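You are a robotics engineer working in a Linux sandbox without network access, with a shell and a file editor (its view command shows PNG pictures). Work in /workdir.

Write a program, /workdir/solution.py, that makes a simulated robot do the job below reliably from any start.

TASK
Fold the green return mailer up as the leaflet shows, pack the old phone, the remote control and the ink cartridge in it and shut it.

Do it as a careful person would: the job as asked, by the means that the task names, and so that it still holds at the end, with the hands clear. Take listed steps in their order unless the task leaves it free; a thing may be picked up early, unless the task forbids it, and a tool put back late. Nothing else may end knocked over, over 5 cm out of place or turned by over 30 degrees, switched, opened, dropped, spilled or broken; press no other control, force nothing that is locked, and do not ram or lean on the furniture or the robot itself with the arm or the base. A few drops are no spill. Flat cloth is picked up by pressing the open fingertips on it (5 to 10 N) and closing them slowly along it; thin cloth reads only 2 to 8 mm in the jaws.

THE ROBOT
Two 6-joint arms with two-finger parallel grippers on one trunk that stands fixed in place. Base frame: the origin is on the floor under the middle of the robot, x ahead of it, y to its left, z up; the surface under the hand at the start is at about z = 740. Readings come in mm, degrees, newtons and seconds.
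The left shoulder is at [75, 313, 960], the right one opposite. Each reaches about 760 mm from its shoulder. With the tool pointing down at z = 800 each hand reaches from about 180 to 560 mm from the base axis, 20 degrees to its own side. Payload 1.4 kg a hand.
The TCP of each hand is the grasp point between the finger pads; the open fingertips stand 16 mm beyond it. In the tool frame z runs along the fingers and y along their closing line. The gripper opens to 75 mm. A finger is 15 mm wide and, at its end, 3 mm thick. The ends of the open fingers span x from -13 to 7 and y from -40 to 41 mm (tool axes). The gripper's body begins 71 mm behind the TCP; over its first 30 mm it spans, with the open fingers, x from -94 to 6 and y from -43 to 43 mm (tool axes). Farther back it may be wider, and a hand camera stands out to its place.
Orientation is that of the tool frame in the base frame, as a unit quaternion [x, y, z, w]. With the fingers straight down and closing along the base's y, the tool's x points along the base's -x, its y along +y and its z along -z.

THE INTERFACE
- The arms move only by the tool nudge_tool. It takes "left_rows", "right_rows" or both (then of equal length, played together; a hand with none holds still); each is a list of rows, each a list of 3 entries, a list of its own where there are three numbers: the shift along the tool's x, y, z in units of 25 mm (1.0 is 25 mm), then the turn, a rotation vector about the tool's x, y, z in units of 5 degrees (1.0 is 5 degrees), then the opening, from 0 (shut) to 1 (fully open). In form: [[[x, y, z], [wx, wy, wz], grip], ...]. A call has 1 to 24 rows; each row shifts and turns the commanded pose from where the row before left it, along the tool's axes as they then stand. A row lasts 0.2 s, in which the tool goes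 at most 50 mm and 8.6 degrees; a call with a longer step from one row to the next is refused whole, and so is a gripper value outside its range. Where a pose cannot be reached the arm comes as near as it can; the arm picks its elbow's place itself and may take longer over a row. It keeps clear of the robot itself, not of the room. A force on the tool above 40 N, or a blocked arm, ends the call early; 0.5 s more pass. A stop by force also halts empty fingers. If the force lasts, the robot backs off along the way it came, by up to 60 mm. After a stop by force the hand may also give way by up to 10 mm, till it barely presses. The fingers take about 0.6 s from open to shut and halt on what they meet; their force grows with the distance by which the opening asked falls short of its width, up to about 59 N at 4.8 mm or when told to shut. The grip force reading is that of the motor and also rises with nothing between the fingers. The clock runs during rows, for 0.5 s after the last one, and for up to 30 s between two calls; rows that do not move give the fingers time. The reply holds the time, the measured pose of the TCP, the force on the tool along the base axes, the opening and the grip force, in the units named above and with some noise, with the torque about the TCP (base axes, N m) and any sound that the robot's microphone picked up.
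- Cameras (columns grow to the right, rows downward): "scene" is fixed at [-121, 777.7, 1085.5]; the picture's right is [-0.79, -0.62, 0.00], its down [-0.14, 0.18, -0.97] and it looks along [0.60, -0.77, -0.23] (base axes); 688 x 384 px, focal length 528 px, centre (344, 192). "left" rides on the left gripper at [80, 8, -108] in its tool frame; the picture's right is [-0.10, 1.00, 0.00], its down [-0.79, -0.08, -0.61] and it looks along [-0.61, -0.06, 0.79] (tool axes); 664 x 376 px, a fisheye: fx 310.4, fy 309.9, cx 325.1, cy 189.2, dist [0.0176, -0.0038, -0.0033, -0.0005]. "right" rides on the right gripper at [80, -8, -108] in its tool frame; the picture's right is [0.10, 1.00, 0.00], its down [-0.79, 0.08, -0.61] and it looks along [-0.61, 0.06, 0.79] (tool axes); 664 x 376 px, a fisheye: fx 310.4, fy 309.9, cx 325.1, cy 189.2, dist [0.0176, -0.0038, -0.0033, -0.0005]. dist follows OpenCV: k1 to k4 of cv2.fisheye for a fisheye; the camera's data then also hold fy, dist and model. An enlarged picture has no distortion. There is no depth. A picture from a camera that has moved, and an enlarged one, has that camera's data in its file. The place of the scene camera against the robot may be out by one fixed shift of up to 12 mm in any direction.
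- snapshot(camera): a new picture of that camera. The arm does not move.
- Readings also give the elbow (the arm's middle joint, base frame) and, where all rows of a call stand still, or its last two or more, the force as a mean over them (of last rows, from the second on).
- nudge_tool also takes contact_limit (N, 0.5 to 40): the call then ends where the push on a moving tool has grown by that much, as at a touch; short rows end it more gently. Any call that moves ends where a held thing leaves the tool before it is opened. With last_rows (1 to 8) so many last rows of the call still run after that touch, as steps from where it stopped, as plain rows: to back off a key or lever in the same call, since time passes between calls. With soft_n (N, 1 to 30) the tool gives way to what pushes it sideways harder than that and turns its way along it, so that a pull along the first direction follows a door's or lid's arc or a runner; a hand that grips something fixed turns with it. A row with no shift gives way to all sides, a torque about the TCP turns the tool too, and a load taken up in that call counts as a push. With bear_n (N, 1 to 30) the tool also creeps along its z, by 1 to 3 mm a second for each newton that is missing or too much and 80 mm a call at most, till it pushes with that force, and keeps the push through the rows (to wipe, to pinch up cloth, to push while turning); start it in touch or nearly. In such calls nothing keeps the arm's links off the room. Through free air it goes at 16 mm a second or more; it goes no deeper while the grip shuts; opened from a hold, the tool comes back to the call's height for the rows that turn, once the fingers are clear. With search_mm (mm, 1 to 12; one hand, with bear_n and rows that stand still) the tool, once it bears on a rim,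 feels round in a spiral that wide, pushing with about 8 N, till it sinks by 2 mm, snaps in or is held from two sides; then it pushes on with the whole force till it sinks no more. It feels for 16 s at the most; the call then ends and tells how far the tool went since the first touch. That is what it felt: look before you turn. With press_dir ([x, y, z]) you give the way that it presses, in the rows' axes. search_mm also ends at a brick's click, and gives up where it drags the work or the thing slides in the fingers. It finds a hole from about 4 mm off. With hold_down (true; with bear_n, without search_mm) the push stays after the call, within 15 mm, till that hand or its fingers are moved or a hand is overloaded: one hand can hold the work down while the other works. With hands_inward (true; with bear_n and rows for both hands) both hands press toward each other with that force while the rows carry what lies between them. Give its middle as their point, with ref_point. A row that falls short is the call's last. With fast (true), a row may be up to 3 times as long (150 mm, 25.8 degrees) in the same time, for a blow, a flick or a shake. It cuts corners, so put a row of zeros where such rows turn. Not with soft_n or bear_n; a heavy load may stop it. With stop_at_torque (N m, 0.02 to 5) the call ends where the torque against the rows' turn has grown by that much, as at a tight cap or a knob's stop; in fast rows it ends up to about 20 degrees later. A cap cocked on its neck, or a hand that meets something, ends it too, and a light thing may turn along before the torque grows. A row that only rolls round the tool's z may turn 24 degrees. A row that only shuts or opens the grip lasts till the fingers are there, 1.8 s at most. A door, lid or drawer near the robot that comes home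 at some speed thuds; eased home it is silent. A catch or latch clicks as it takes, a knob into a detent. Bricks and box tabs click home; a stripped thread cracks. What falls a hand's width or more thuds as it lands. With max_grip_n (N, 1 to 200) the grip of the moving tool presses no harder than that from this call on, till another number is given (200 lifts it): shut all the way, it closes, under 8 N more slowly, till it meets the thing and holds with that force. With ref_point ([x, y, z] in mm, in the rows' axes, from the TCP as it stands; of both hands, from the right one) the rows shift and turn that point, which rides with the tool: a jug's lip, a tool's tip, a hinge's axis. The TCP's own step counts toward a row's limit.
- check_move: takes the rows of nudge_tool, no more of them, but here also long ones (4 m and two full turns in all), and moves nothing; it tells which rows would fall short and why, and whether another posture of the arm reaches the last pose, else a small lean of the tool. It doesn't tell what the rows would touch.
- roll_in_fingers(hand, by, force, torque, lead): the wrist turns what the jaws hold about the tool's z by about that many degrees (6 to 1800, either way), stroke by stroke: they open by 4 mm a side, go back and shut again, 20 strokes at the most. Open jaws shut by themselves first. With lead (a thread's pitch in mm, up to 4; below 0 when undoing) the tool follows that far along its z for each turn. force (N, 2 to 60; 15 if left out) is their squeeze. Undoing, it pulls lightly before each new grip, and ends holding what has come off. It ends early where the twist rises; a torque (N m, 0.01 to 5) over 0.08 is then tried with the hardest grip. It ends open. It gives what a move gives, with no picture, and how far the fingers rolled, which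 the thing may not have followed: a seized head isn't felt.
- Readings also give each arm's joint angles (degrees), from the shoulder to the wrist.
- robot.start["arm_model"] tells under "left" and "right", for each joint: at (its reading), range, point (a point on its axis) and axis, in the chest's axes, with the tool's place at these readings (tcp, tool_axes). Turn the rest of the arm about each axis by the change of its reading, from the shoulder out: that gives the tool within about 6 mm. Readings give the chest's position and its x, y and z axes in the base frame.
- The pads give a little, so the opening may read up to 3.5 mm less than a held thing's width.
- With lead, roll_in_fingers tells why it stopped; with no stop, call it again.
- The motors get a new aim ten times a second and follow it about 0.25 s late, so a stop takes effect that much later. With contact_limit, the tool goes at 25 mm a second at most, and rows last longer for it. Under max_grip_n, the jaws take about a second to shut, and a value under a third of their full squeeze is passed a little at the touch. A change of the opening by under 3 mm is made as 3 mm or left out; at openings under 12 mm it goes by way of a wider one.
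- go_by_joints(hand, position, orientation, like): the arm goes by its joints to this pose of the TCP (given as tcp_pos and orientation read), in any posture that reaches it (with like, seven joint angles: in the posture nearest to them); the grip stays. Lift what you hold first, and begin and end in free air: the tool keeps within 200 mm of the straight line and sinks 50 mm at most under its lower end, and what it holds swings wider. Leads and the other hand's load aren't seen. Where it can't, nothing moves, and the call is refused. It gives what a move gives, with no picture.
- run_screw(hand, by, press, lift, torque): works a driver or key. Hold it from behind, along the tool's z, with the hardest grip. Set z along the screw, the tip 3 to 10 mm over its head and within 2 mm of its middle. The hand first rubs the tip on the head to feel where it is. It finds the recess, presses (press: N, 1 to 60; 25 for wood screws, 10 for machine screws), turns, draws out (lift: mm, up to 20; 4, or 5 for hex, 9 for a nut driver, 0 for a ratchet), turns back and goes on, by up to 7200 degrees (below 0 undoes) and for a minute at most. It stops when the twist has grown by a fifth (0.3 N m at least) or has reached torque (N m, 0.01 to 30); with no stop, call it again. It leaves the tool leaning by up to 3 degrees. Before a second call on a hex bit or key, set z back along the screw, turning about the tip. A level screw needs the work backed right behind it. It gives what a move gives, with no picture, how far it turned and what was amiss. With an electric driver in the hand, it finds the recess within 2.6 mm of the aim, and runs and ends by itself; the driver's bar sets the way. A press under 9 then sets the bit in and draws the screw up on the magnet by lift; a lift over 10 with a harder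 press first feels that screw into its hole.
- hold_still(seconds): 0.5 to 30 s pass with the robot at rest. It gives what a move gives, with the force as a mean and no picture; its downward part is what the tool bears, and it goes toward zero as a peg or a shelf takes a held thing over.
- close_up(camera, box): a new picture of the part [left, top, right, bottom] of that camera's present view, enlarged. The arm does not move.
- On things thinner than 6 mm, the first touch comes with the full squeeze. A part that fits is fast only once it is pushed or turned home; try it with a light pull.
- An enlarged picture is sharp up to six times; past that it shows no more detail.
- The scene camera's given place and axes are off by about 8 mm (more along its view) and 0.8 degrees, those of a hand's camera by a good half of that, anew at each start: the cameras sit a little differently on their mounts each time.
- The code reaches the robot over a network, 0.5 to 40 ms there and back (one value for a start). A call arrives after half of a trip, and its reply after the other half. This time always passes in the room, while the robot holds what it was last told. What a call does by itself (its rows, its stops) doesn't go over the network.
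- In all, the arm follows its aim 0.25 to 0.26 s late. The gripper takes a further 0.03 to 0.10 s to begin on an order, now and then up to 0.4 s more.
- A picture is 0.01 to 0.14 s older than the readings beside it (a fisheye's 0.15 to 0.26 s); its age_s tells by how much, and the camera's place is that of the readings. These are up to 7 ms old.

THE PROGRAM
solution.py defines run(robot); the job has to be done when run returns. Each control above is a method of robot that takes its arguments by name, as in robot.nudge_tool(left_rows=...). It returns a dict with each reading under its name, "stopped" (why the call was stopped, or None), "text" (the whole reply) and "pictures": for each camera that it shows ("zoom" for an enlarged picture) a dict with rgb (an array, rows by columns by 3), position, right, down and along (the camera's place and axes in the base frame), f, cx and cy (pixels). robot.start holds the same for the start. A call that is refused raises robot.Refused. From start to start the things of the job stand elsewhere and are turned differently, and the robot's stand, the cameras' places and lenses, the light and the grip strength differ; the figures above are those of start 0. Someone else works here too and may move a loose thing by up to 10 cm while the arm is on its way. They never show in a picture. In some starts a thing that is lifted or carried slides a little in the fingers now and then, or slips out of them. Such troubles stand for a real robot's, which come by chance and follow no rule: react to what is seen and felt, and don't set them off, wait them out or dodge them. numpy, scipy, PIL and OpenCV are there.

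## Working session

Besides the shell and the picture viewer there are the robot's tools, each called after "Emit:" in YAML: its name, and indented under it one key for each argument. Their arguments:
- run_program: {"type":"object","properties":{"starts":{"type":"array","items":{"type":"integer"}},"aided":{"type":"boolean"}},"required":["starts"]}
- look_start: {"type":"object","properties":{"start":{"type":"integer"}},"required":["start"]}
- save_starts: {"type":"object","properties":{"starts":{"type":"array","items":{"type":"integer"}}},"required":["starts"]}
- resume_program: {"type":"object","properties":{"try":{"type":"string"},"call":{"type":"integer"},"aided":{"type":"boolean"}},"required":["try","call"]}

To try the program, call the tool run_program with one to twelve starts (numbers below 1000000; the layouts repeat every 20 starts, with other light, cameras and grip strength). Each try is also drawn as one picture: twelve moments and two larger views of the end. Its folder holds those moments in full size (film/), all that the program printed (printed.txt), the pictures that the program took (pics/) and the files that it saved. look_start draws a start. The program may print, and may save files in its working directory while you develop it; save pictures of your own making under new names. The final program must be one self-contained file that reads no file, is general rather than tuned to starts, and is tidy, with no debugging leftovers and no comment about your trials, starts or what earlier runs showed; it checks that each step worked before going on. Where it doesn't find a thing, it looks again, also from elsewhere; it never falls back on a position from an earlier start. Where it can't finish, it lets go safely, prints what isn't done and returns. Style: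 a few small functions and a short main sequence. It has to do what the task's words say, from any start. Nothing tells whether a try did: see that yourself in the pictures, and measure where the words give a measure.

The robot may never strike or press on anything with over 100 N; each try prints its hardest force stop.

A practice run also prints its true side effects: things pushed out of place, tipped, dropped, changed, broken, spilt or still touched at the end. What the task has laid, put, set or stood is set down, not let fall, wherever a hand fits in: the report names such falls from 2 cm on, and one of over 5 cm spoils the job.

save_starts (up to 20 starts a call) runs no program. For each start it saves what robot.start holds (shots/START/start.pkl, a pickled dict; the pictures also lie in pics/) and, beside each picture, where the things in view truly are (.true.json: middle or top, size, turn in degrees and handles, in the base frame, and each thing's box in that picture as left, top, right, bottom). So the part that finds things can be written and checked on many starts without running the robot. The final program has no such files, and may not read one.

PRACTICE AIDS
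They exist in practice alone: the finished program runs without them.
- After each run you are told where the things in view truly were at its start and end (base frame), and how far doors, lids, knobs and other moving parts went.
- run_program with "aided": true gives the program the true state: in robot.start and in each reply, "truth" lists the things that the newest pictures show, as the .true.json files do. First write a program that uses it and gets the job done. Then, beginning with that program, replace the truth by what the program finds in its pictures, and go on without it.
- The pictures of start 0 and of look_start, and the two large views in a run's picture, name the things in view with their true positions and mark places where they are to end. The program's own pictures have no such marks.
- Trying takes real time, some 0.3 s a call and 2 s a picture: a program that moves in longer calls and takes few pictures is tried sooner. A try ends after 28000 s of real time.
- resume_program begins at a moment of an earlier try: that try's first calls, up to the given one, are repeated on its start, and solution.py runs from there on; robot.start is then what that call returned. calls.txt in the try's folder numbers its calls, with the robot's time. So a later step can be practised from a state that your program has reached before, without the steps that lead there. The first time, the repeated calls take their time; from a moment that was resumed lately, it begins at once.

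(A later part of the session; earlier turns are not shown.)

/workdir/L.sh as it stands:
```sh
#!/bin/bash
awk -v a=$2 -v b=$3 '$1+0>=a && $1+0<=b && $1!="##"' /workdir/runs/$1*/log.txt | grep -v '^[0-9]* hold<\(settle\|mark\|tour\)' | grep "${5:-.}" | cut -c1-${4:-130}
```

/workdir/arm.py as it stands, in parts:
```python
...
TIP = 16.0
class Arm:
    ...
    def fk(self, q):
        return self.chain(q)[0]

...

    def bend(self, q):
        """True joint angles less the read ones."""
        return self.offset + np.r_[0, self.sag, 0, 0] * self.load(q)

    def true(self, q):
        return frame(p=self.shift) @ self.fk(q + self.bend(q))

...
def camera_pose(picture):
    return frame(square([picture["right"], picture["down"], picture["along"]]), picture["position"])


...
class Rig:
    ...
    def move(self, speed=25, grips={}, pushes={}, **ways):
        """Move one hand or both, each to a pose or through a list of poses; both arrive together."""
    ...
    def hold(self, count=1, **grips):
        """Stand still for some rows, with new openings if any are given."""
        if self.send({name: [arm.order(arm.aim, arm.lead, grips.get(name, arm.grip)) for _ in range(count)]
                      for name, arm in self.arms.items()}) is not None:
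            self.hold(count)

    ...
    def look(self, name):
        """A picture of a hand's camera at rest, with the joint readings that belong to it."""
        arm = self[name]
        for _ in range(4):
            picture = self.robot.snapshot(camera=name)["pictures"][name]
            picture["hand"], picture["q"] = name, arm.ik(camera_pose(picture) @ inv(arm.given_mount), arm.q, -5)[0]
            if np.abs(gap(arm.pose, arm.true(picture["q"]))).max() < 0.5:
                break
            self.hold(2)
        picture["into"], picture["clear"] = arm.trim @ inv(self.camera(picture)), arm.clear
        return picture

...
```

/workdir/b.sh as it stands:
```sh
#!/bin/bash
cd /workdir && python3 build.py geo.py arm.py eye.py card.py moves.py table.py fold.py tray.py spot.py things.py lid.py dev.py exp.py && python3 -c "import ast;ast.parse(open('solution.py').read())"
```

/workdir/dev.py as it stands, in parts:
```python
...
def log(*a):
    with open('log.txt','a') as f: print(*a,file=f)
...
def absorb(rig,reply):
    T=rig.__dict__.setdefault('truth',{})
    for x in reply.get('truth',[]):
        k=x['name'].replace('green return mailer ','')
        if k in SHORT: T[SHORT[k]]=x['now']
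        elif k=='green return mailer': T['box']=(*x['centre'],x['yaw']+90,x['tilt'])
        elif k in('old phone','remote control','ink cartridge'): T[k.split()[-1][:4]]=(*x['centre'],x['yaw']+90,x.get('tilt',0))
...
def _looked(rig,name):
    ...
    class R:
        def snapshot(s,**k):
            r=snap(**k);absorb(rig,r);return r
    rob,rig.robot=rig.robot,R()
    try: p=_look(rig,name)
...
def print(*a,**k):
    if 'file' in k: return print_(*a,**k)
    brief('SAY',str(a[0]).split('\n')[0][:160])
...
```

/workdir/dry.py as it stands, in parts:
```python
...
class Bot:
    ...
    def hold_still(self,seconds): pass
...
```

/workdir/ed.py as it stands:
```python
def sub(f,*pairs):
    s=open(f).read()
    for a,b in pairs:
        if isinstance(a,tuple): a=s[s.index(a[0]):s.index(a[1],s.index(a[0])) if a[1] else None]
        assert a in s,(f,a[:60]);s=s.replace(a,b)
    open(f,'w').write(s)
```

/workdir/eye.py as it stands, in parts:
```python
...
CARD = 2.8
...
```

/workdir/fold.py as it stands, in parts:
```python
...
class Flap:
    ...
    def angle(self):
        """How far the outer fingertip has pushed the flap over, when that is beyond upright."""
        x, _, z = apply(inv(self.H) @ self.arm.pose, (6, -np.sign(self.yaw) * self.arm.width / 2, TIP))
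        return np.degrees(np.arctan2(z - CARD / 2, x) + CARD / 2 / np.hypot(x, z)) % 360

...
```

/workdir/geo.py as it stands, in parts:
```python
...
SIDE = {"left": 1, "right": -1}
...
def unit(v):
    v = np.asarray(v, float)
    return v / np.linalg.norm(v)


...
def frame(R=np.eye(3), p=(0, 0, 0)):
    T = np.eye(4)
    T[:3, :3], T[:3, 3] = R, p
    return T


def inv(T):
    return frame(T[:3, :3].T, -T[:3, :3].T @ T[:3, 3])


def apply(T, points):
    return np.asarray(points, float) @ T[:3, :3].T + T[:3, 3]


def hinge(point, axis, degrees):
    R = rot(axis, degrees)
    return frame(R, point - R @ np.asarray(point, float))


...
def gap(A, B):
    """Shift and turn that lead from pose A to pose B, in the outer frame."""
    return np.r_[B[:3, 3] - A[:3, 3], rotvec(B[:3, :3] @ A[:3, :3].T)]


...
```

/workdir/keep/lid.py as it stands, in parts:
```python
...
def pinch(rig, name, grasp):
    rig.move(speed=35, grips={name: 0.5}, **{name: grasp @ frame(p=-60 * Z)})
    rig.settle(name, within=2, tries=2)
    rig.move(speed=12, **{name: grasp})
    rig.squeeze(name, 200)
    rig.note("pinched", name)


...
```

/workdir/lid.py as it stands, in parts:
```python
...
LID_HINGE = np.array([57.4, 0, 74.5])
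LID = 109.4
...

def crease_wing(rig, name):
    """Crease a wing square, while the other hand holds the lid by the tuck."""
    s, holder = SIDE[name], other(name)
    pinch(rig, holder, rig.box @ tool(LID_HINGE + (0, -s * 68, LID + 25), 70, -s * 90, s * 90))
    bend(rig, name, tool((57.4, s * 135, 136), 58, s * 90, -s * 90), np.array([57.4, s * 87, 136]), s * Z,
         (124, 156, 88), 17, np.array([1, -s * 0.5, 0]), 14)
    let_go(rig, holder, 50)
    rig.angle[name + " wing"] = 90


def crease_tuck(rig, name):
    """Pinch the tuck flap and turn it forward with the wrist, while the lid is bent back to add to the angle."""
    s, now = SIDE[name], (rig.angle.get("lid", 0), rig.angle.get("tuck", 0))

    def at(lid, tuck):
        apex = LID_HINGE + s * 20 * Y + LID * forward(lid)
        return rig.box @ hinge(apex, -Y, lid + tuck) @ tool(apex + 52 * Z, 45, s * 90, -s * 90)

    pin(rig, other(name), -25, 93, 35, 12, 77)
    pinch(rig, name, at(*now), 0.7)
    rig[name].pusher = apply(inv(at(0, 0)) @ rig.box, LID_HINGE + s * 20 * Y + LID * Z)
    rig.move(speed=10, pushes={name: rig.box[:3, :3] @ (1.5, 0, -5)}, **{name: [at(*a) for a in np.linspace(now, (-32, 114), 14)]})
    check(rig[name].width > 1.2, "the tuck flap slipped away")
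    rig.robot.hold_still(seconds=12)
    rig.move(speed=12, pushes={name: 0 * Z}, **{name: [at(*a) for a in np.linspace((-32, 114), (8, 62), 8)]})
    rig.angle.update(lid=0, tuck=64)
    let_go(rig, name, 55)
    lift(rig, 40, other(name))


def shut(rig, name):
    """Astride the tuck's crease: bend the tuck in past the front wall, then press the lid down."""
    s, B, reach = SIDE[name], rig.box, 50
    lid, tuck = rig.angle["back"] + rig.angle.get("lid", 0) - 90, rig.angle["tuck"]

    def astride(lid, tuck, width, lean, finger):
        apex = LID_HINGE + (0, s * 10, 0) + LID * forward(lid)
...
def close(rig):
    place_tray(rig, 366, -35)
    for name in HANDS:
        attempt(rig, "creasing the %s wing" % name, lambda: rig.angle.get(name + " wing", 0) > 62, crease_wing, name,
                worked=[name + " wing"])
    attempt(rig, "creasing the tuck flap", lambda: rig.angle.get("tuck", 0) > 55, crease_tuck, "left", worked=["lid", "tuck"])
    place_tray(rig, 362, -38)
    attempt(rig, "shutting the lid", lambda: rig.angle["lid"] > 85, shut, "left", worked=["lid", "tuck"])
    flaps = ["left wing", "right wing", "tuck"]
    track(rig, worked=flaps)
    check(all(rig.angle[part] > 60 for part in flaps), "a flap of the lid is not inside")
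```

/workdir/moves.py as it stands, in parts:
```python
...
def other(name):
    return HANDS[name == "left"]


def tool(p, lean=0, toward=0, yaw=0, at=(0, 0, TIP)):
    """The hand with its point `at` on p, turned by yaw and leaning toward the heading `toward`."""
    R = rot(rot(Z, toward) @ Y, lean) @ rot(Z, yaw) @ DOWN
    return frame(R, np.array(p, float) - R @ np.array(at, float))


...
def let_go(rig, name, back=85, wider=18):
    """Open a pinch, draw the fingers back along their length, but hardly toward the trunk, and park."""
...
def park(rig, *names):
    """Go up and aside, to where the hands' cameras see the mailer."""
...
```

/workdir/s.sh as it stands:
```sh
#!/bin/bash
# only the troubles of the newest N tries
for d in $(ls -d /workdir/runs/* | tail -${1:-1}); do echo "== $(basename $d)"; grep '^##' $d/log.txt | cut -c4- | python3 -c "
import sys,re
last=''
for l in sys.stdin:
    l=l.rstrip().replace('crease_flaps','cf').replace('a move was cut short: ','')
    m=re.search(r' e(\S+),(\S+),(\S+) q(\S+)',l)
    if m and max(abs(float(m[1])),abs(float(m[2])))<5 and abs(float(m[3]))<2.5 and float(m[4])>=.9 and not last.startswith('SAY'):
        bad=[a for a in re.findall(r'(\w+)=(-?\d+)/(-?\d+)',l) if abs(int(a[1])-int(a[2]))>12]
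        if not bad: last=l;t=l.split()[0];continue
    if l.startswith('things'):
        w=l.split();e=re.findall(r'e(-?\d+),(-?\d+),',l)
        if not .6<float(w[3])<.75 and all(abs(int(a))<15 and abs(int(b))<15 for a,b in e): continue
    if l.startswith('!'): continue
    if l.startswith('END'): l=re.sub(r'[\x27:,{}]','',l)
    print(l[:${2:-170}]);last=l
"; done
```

Emit:
resume_program:
  try: "076_start42"
  call: 1309
  aided: true

```text
start 42: the program ran to its end; ended at 1245 s after 25 calls; force stops 0; side effects: none; picture: runs/077_start42/film.png
truly, at the start (base frame, mm): green return mailer middle [355.0, -13.0, 741.0], turned -114.0 degrees; old phone middle [601.0, -368.0, 748.0], turned -53.0 degrees; green return mailer inside top [359.0, -15.0, 743.0], turned -114.0 degrees; remote control middle [576.0, 179.0, 748.0], turned -107.0 degrees; ink cartridge middle [332.0, 256.0, 748.0], turned 120.0 degrees; green return mailer right back ear middle [391.0, -160.0, 741.0], turned to 0.0 degrees (shut 90.0, open 0.0); green return mailer left front ear middle [320.0, 133.0, 741.0], turned to -0.0 degrees (shut 90.0, open 0.0); green return mailer right wall top middle [285.0, -174.0, 741.0], turned to 0.0 degrees (shut 90.0, open 0.0); green return mailer right outer wall middle [301.0, -137.0, 741.0], turned to -0.0 degrees (shut 90.0, open 0.0); green return mailer right inner wall middle [269.0, -209.0, 741.0], turned to 0.0 degrees (shut 90.0, open 0.0); green return mailer left wall top middle [425.0, 147.0, 741.0], turned to 0.0 degrees (shut 90.0, open 0.0); green return mailer left inner wall middle [441.0, 183.0, 741.0], turned to 0.0 degrees (shut 90.0, open 0.0); green return mailer left outer wall middle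 [409.0, 110.0, 741.0], turned to -0.0 degrees (shut 90.0, open 0.0); green return mailer right lid wing middle [478.0, -192.0, 741.0], turned to 0.0 degrees (shut 90.0, open 0.0); green return mailer right front ear middle [223.0, -87.0, 741.0], turned to -0.0 degrees (shut 90.0, open 0.0); green return mailer back wall middle [440.0, -51.0, 741.0], turned to -0.0 degrees (shut 90.0, open 0.0)
truly, at the end (base frame, mm): green return mailer middle [375.0, -29.0, 741.0], turned -90.0 degrees; old phone middle [586.0, -452.0, 748.0], turned -55.0 degrees; green return mailer inside top [379.0, -29.0, 743.0], turned -90.0 degrees; remote control middle [391.0, -39.0, 767.0], turned -176.0 degrees; ink cartridge middle [395.0, -32.0, 751.0], turned 2.0 degrees; green return mailer left lid wing middle [404.0, 58.0, 869.0], turned to 90.8 degrees (shut 90.0, open 0.0); green return mailer right lid wing middle [406.0, -115.0, 869.0], turned to 92.4 degrees (shut 90.0, open 0.0); green return mailer left wall top middle [375.0, 66.0, 815.0], turned to 81.1 degrees (shut 90.0, open 0.0); green return mailer right wall top middle [376.0, -124.0, 815.0], turned to 89.6 degrees (shut 90.0, open 0.0); green return mailer left outer wall middle [375.0, 69.0, 778.0], turned to 89.7 degrees (shut 90.0, open 0.0); green return mailer right outer wall middle [376.0, -128.0, 778.0], turned to 89.6 degrees (shut 90.0, open 0.0); green return mailer left inner wall middle [375.0, 62.0, 780.0], turned to 98.3 degrees (shut 90.0, open 0.0); green return mailer right inner wall middle [376.0, -121.0, 779.0], turned to 89.8 degrees (shut 90.0, open 0.0); green return mailer tuck flap middle [432.0, -29.0, 957.0], turned to 1.0 degrees (shut 90.0, open 0.0); green return mailer lid middle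 [432.0, -29.0, 869.0], turned to -0.1 degrees (shut 90.0, open 0.0); green return mailer front wall middle [319.0, -30.0, 778.0], turned to 89.6 degrees (shut 90.0, open 0.0)
truly, parts that move: green return mailer right back ear turns from 90 (shut) to 0 (open) degrees: 0 at the start, -0.1 to 150.7 on the way, 89.5 at the end; green return mailer left front ear turns from 90 (shut) to 0 (open) degrees: -0 at the start, -5.7 to 150.4 on the way, 89.5 at the end; green return mailer right wall top turns from 90 (shut) to 0 (open) degrees: 0 at the start, -0.7 to 91.9 on the way, 89.6 at the end; green return mailer right outer wall turns from 90 (shut) to 0 (open) degrees: -0 at the start, -0.1 to 90.3 on the way, 89.6 at the end; green return mailer right inner wall turns from 90 (shut) to 0 (open) degrees: 0 at the start, -0.1 to 134.1 on the way, 89.8 at the end; green return mailer left wall top turns from 90 (shut) to 0 (open) degrees: 0 at the start, -0.6 to 82.1 on the way, 81.1 at the end; green return mailer left inner wall turns from 90 (shut) to 0 (open) degrees: 0 at the start, 0 to 133.5 on the way, 98.3 at the end; green return mailer left outer wall turns from 90 (shut) to 0 (open) degrees: -0 at the start, -0.1 to 90.4 on the way, 89.7 at the end
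```

```bash
cd /workdir && tail -12 runs/077_start42/log.txt | cut -c1-200
```

```text
## ^^^^^^^^
  File "solution.py", line 1234, in place_tray
    attempt(rig, "sliding the tray", lambda: stands_at(rig, goal, 12), slide_tray, goal)
    ~~~~~~~^^^^^^^^^^^^^^^^^^^^^^^^^^^^^^^^^^^^^^^^^^^^^^^^^^^^^^^^^^^^^^^^^^^^^^^^^^^^^
  File "solution.py", line 790, in attempt
    track(rig, hands, worked)
    ~~~~~^^^^^^^^^^^^^^^^^^^^
  File "solution.py", line 1693, in track
    brief('%.0f'%rig.reply['time_s'],who(),I([*rig.box[:2,3],heading(rig.box)]),'e%.1f,%.1f,%.1f q%.2f'%(*e[[0,1,5]],fit_mailer.q),ang)
                                                                                                                     ^^^^^^^^^^^^
AttributeError: 'function' object has no attribute 'q'
```

```bash
cd /workdir && python - <<'E'
from ed import sub
sub('dev.py',('''            r=snap(**k);absorb(rig,r);return r
''','''            r=snap(**k);absorb(rig,r);a=rig[name];log('%.0f'%r.get('time_s',0),'look',gap(a.fk(a.q),camera_pose(r['pictures'][name])@inv(a.given_mount)).round(1));return r
        def __getattr__(s,k): return getattr(rob,k)
'''))
E
./b.sh; cut -c1-150 runs/077_start42/log.txt | head -24
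```

```text
restored /workdir/runs/076_start42/ck_t35_1226.7.pkl 0.7000000000000455
1229 approach<pinch R[-61 -44 107] o[-4 1 -3] w30.0 
1229 settle<pinch L[-54 256 220] o[1 0 0] w74.9 R[-59 -43 108] o[-2 2 -2] w30.0 
1230 settle<pinch R[-57 -46 110] o[0 -1 0] w30.0 
1232 pinch<slide_tray R[-59 -48 50] o[-2 -3 0] w30.0 
1234 squeeze<pinch R[-57 -46 49] o[0 -1 -1] w2.7 
1236 slide_tray<place_tray R[-79 -38 50] o[3 0 0] w2.7 box=[376 -29 742 1 0] cont=[391 -39 767 -86 0] cart=[395 -32 751 92 0]
1236 settle<slide_tray L[-54 256 220] o[1 0 0] w74.9 R[-79 -38 50] o[2 0 0] w2.7 
1238 settle<slide_tray R[-80 -38 50] o[1 0 0] w2.7 
1238 let_go<slide_tray L[-45 250 220] o[1 0 0] w74.9 R[-55 -46 49] o[0 -1 0] w2.7 
1240 let_go<slide_tray L[-45 250 220] o[1 0 0] w74.9 R[-55 -46 49] o[0 -1 0] w20.6 
1241 let_go<slide_tray R[-56 -47 107] o[-1 -2 -3] w20.6 
1242 park<let_go R[-53 -44 131] o[3 2 -3] w20.6 
1244 park<let_go R[-49 -254 219] o[-3 -4 -1] w75.0 
1244 look<_looked L[-45 250 220] o[1 0 0] w74.9 R[-49 -252 219] o[-3 -2 -1] w75.0 
## ^^^^^^^^
  File "solution.py", line 1234, in place_tray
    attempt(rig, "sliding the tray", lambda: stands_at(rig, goal, 12), slide_tray, goal)
    ~~~~~~~^^^^^^^^^^^^^^^^^^^^^^^^^^^^^^^^^^^^^^^^^^^^^^^^^^^^^^^^^^^^^^^^^^^^^^^^^^^^^
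  File "solution.py", line 790, in attempt
    track(rig, hands, worked)
    ~~~~~^^^^^^^^^^^^^^^^^^^^
  File "solution.py", line 1693, in track
    brief('%.0f'%rig.reply['time_s'],who(),I([*rig.box[:2,3],heading(rig.box)]),'e%.1f,%.1f,%.1f q%.2f'%(*e[[0,1,5]],fit_mailer.q),ang)
```

Emit:
resume_program:
  try: "076_start42"
  call: 1309
  aided: true

```text
start 42: the program ran to its end; ended at 1367 s after 145 calls; force stops 0; side effects: none; picture: runs/078_start42/film.png
truly, at the start (base frame, mm): green return mailer middle [355.0, -13.0, 741.0], turned -114.0 degrees; old phone middle [601.0, -368.0, 748.0], turned -53.0 degrees; green return mailer inside top [359.0, -15.0, 743.0], turned -114.0 degrees; remote control middle [576.0, 179.0, 748.0], turned -107.0 degrees; ink cartridge middle [332.0, 256.0, 748.0], turned 120.0 degrees; green return mailer right back ear middle [391.0, -160.0, 741.0], turned to 0.0 degrees (shut 90.0, open 0.0); green return mailer left front ear middle [320.0, 133.0, 741.0], turned to -0.0 degrees (shut 90.0, open 0.0); green return mailer right wall top middle [285.0, -174.0, 741.0], turned to 0.0 degrees (shut 90.0, open 0.0); green return mailer right outer wall middle [301.0, -137.0, 741.0], turned to -0.0 degrees (shut 90.0, open 0.0); green return mailer right inner wall middle [269.0, -209.0, 741.0], turned to 0.0 degrees (shut 90.0, open 0.0); green return mailer left wall top middle [425.0, 147.0, 741.0], turned to 0.0 degrees (shut 90.0, open 0.0); green return mailer left inner wall middle [441.0, 183.0, 741.0], turned to 0.0 degrees (shut 90.0, open 0.0); green return mailer left outer wall middle [409.0, 110.0, 741.0], turned to -0.0 degrees (shut 90.0, open 0.0); green return mailer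 right lid wing middle [478.0, -192.0, 741.0], turned to 0.0 degrees (shut 90.0, open 0.0); green return mailer right front ear middle [223.0, -87.0, 741.0], turned to -0.0 degrees (shut 90.0, open 0.0); green return mailer back wall middle [440.0, -51.0, 741.0], turned to -0.0 degrees (shut 90.0, open 0.0)
truly, at the end (base frame, mm): old phone middle [586.0, -452.0, 748.0], turned -55.0 degrees; green return mailer left wall top middle [354.0, 70.0, 815.0], turned to 80.5 degrees (shut 90.0, open 0.0); green return mailer right wall top middle [366.0, -120.0, 815.0], turned to 89.4 degrees (shut 90.0, open 0.0); green return mailer left outer wall middle [353.0, 73.0, 778.0], turned to 89.7 degrees (shut 90.0, open 0.0); green return mailer left inner wall middle [354.0, 66.0, 780.0], turned to 98.9 degrees (shut 90.0, open 0.0); green return mailer right outer wall middle [366.0, -124.0, 778.0], turned to 89.6 degrees (shut 90.0, open 0.0); green return mailer right inner wall middle [365.0, -117.0, 779.0], turned to 90.1 degrees (shut 90.0, open 0.0); green return mailer lid middle [360.0, -25.0, 812.0], turned to 91.4 degrees (shut 90.0, open 0.0); green return mailer front wall middle [303.0, -29.0, 778.0], turned to 89.3 degrees (shut 90.0, open 0.0); bottle cap middle [528.0, 472.0, 734.0], turned -94.0 degrees
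truly, parts that move: green return mailer right back ear turns from 90 (shut) to 0 (open) degrees: 0 at the start, 0 to 0 on the way, 0 at the end; green return mailer left front ear turns from 90 (shut) to 0 (open) degrees: -0 at the start, -0 to -0 on the way, -0 at the end; green return mailer right wall top turns from 90 (shut) to 0 (open) degrees: 0 at the start, 0 to 89.7 on the way, 89.4 at the end; green return mailer right outer wall turns from 90 (shut) to 0 (open) degrees: -0 at the start, -0 to 90.3 on the way, 89.6 at the end; green return mailer right inner wall turns from 90 (shut) to 0 (open) degrees: 0 at the start, 0 to 90.1 on the way, 90.1 at the end; green return mailer left wall top turns from 90 (shut) to 0 (open) degrees: 0 at the start, 0 to 81.1 on the way, 80.5 at the end; green return mailer left inner wall turns from 90 (shut) to 0 (open) degrees: 0 at the start, 0 to 98.9 on the way, 98.9 at the end; green return mailer left outer wall turns from 90 (shut) to 0 (open) degrees: -0 at the start, -0 to 89.7 on the way, 89.7 at the end
```

```bash
cd /workdir && ./L.sh 078_start42 1240 1500 150 | grep -v "settle\|park\|set_down" | head -60; ./s.sh 1
```

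```text
1240 let_go<slide_tray L[-45 250 220] o[1 0 0] w74.9 R[-55 -46 49] o[1 0 0] w20.4 
1242 let_go<slide_tray R[-54 -45 105] o[1 0 -4] w20.4 
1246 look<_looked L[-46 250 220] o[0 0 0] w74.9 R[-50 -251 219] o[-4 -1 -1] w75.0 
1247 look<_looked L[-46 250 220] o[0 0 0] w74.9 R[-50 -251 219] o[-4 -1 -1] w75.0 
1248 look<_looked L[-46 250 220] o[0 0 0] w74.9 R[-50 -251 219] o[-4 -1 -1] w75.0 
1249 look<_looked L[-46 250 220] o[0 0 0] w74.9 R[-50 -251 219] o[-4 -1 -1] w75.0 
1250 mark<track L[-48 251 220] o[0 0 0] w74.9 R[-52 -250 219] o[-4 -1 -1] w75.0 
1253 approach<press R[-30 -98 116] o[-5 -4 -2] w4.1 
1262 approach<pinch L[60 66 275] o[2 3 -3] w52.9 
1266 pinch<crease_tuck L[54 21 234] o[-3 1 -2] w52.9 
1267 squeeze<pinch L[57 19 234] o[0 -1 -2] w2.0 
1274 crease_tuck<close L[64 20 175] o[0 0 0] w2.1 B=85 Lid=-21 Tuck=110
1288 crease_tuck<close L[-5 21 200] o[1 1 0] w2.0 B=91 Lid=6 Tuck=64
1289 let_go<crease_tuck L[-4 22 200] o[1 1 0] w2.0 R[-28 -95 74] o[-3 -2 -4] w0.0 f[-1 -1 14] 
1291 let_go<crease_tuck L[-5 21 200] o[0 1 0] w20.2 R[-28 -95 74] o[-3 -2 -4] w0.0 f[0 -2 14] Lid=2
1292 let_go<crease_tuck L[-17 72 223] o[1 1 5] w20.0 
1298 lift<crease_tuck R[-23 -92 115] o[2 1 -2] w0.0 
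1303 look<_looked L[-49 251 218] o[-1 1 -2] w74.9 R[-49 -249 219] o[-1 1 -1] w75.0 
1304 look<_looked L[-49 251 218] o[-1 1 -2] w74.9 R[-49 -249 219] o[-1 1 -1] w75.0 
1305 look<_looked L[-49 251 218] o[-1 1 -2] w74.9 R[-49 -249 219] o[-1 1 -1] w75.0 
1306 look<_looked L[-49 251 218] o[-1 1 -2] w74.9 R[-49 -249 219] o[-1 1 -1] w75.0 
1308 mark<track L[-49 248 218] o[-1 1 -2] w74.9 R[-49 -252 219] o[-1 1 -1] w75.0 
1310 shut<close L[40 10 209] o[-3 3 -4] w74.9 
1311 shut<close L[41 8 194] o[-3 1 -5] w74.9 
1314 shut<close L[39 7 189] o[-3 0 -3] w74.9 Tuck=66
1316 shut<close L[21 9 156] o[-3 2 -5] w75.0 Lid=11 Tuck=95
1317 shut<close L[11 9 149] o[-4 2 -1] w67.1 cont=[389 -37 767 -86 0] cart=[393 -30 751 92 0] Lid=15 Tuck=102
1319 shut<close L[0 9 138] o[-4 2 -2] w62.3 box=[372 -27 741 0 0] cart=[391 -30 751 92 0] Lid=24 Tuck=112
1321 shut<close L[-14 9 121] o[-7 2 -4] w55.6 box=[369 -28 741 1 0] cont=[386 -37 767 -85 0] cart=[389 -30 751 93 0] Lid=40 Tuck=119
1322 shut<close L[-22 9 105] o[-8 2 -5] w53.1 Lid=53 Tuck=122
1323 shut<close L[-24 7 93] o[-6 1 -2] w53.1 Lid=62
1325 shut<close L[-20 2 84] o[-1 -4 2] w56.0 box=[377 -33 741 2 0] cont=[393 -43 767 -84 0] cart=[396 -36 751 93 0] Lid=71 Tuck=119
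1327 shut<close L[-35 5 84] o[4 3 -8] w75.0 box=[366 -29 741 3 0] cont=[383 -38 767 -83 0] cart=[385 -31 751 95 0] Lid=81 Tuck=98
1329 shut<close L[-42 6 79] o[-2 5 0] w74.9 f[-4 5 13] box=[360 -25 741 4 0] cont=[377 -34 767 -83 0] cart=[379 -27 751 95 0] Lid=91 Tuck=88
1352 lift<shut L[-37 0 198] o[2 0 -2] w75.0 
1356 look<_looked L[-47 253 219] o[1 3 -1] w75.0 R[-48 -252 220] o[0 1 0] w75.0 
1357 look<_looked L[-47 253 219] o[1 3 -1] w75.0 R[-48 -252 220] o[0 1 0] w75.0 
1358 look<_looked L[-47 253 219] o[1 3 -1] w75.0 R[-48 -252 220] o[0 1 0] w75.0 
1359 look<_looked L[-47 253 219] o[1 3 -1] w75.0 R[-48 -252 220] o[0 1 0] w75.0 
1361 mark<track L[-18 253 219] o[1 3 -1] w75.0 R[-45 -251 220] o[0 1 0] w75.0 
1362 look<_looked L[-18 253 219] o[1 3 -1] w75.0 R[-45 -251 220] o[0 1 0] w75.0 
1363 look<_looked L[-18 253 219] o[1 3 -1] w75.0 R[-45 -251 220] o[0 1 0] w75.0 
1364 look<_looked L[-18 253 219] o[1 3 -1] w75.0 R[-45 -251 220] o[0 1 0] w75.0 
1365 look<_looked L[-18 253 219] o[1 3 -1] w75.0 R[-45 -251 220] o[0 1 0] w75.0 
1367 mark<track L[-18 253 219] o[1 3 -1] w75.0 R[-45 -251 220] o[0 1 0] w75.0 
== 078_start42
1249 place_tray<close [368 -36 0] e-0.5,-3.3,0.4 q0.93 lw=74/91 li=93/98 lt=87/81
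1306 close [368 -33 0] e1.5,-1.4,0.4 q0.93 Lid=3/1 Tuck=58/63 rw=84/92 lw=74/91 li=93/99 lt=87/81
1359 close [352 -32 3] e-1.1,-2.5,-0.6 q0.92 Lid=91/91 Tuck=88/88 rw=84/92 lw=74/91 li=93/99 lt=87/80
1365 close [352 -32 3] e-1.1,-2.5,-0.6 q0.92 lw=74/91 rw=84/92 Tuck=88/88 li=93/99 lt=87/80
END rbe 90 lfe 90 rt 89 ro 90 ri 90 lt 80 li 99 lo 90 rw 92 rfe 90 B 91 F 89 lbe 90 Lid 91 lw 91 Tuck 88
```

```bash
cd /workdir && grep " look \[" runs/078_start42/log.txt | head -8; grep -n "tcp_pos\|orientation" start0/*.txt 2>/dev/null | head -3
```

```text
0 look [ 0.4 -0.5  0.   0.1 -0.  -0.1]
0 look [ 0.4 -0.9 -0.5 -0.1 -0.  -0.1]
0 look [ 0.4 -0.9 -0.4 -0.1 -0.  -0.1]
0 look [ 0.4 -0.9 -0.5 -0.1 -0.  -0.1]
0 look [ 0.4 -0.9 -0.5 -0.1 -0.1 -0.1]
0 look [ 0.3 -0.  -0.2 -0.1 -0.1  0. ]
0 look [ 0.6 -1.  -0.8 -0.2 -0.  -0. ]
0 look [ 0.6 -0.9 -0.8 -0.2 -0.  -0. ]
```

```bash
cd /workdir && python - <<'E'
from ed import sub
sub('arm.py',('if np.abs(gap(arm.pose, arm.true(picture["q"]))).max() < 0.5:','if np.all(np.abs(gap(arm.pose, arm.true(picture["q"]))) < (2.5, 2.5, 2.5, 0.6, 0.6, 0.6)):'))
sub('dev.py',(";a=rig[name];log('%.0f'%r.get('time_s',0),'look',gap(a.fk(a.q),camera_pose(r['pictures'][name])@inv(a.given_mount)).round(1));return r",";return r"))
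sub('lid.py',('rig.angle.get("tuck", 0) > 55','rig.angle.get("tuck", 0) > 50'),
(('def bend(','\n\ndef crease_tuck'),'''def crease_wing(rig, name):
    """While the other hand holds the tuck flap: pinch a wing, turn it with the wrist, and push it on with one finger."""
    s, B, arm = SIDE[name], rig.box, rig[name]
    crease, grasp = np.array([57.4, s * 87, 136]), tool((57.4, s * 135, 136), 58, s * 90, -s * 90)
    finger = np.sign(grasp[0, 1]) * Y

    def at(angle, width=CARD):
        turned = hinge(crease, s * Z, min(angle, 124)) @ grasp
        tip = apply(hinge(crease, s * Z, angle) @ grasp, TIP * Z)
        return B @ frame(p=tip - apply(turned, TIP * Z + finger * (width - CARD) / 2)) @ turned

    def reached():
        rig.hold(1)
        u, v, _ = apply(inv(B) @ arm.pose, TIP * Z + finger * (arm.width - CARD) / 2) - crease
        return np.degrees(np.arctan2(-u, s * v)) % 360

    pinch(rig, other(name), B @ tool(LID_HINGE + (0, -s * 68, LID + 25), 70, -s * 90, s * 90))
    pinch(rig, name, at(0))
    rig.move(speed=12, **{name: [at(angle) for angle in np.linspace(5, 124, 12)]})
    arm.pusher = TIP * Z + finger * 8.5
    rig.move(speed=5, grips={name: 17 / 75}, **{name: at(129, 17)})
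    now, share = reached(), 1
    for _ in range(10):
        rig.move(speed=4, pushes={name: B[:3, :3] @ (share, -s * share / 2, 0)}, **{name: at(min(now + 18, 158), 17)})
        before, now = now, reached()
        if now > 154:
            break
        share = min(1.75, share + 0.25 * (now < before + 8))
    rig.robot.hold_still(seconds=14)
    rig.move(speed=10, pushes={name: 0 * Z}, **{name: [at(angle, 17) for angle in np.linspace(141, 88, 4)]})
    arm.pusher = TIP * Z
    rig.move(speed=15, **{name: arm.goal @ frame(p=-55 * Z)})
    park(rig, name)
    let_go(rig, other(name), 50)
    rig.angle[name + " wing"] = 90
'''))
E
cat > t1.py <<'E'
from lid import *
for s in (1,-1):
    grasp=tool((57.4, s * 135, 136), 58, s * 90, -s * 90);point=np.array([57.4, s * 87, 136]);axis=s*Z
    out = unit(apply(grasp, TIP * Z) - point);print(-np.sign(np.cross(axis, out) @ grasp[:3, 1]),np.sign(grasp[0,1]),np.cross(axis,out),out)
E
python t1.py; ./b.sh
```

```text
1.0 1.0 [-1.  0.  0.] [0. 1. 0.]
-1.0 -1.0 [-1.  0.  0.] [ 0. -1.  0.]
```

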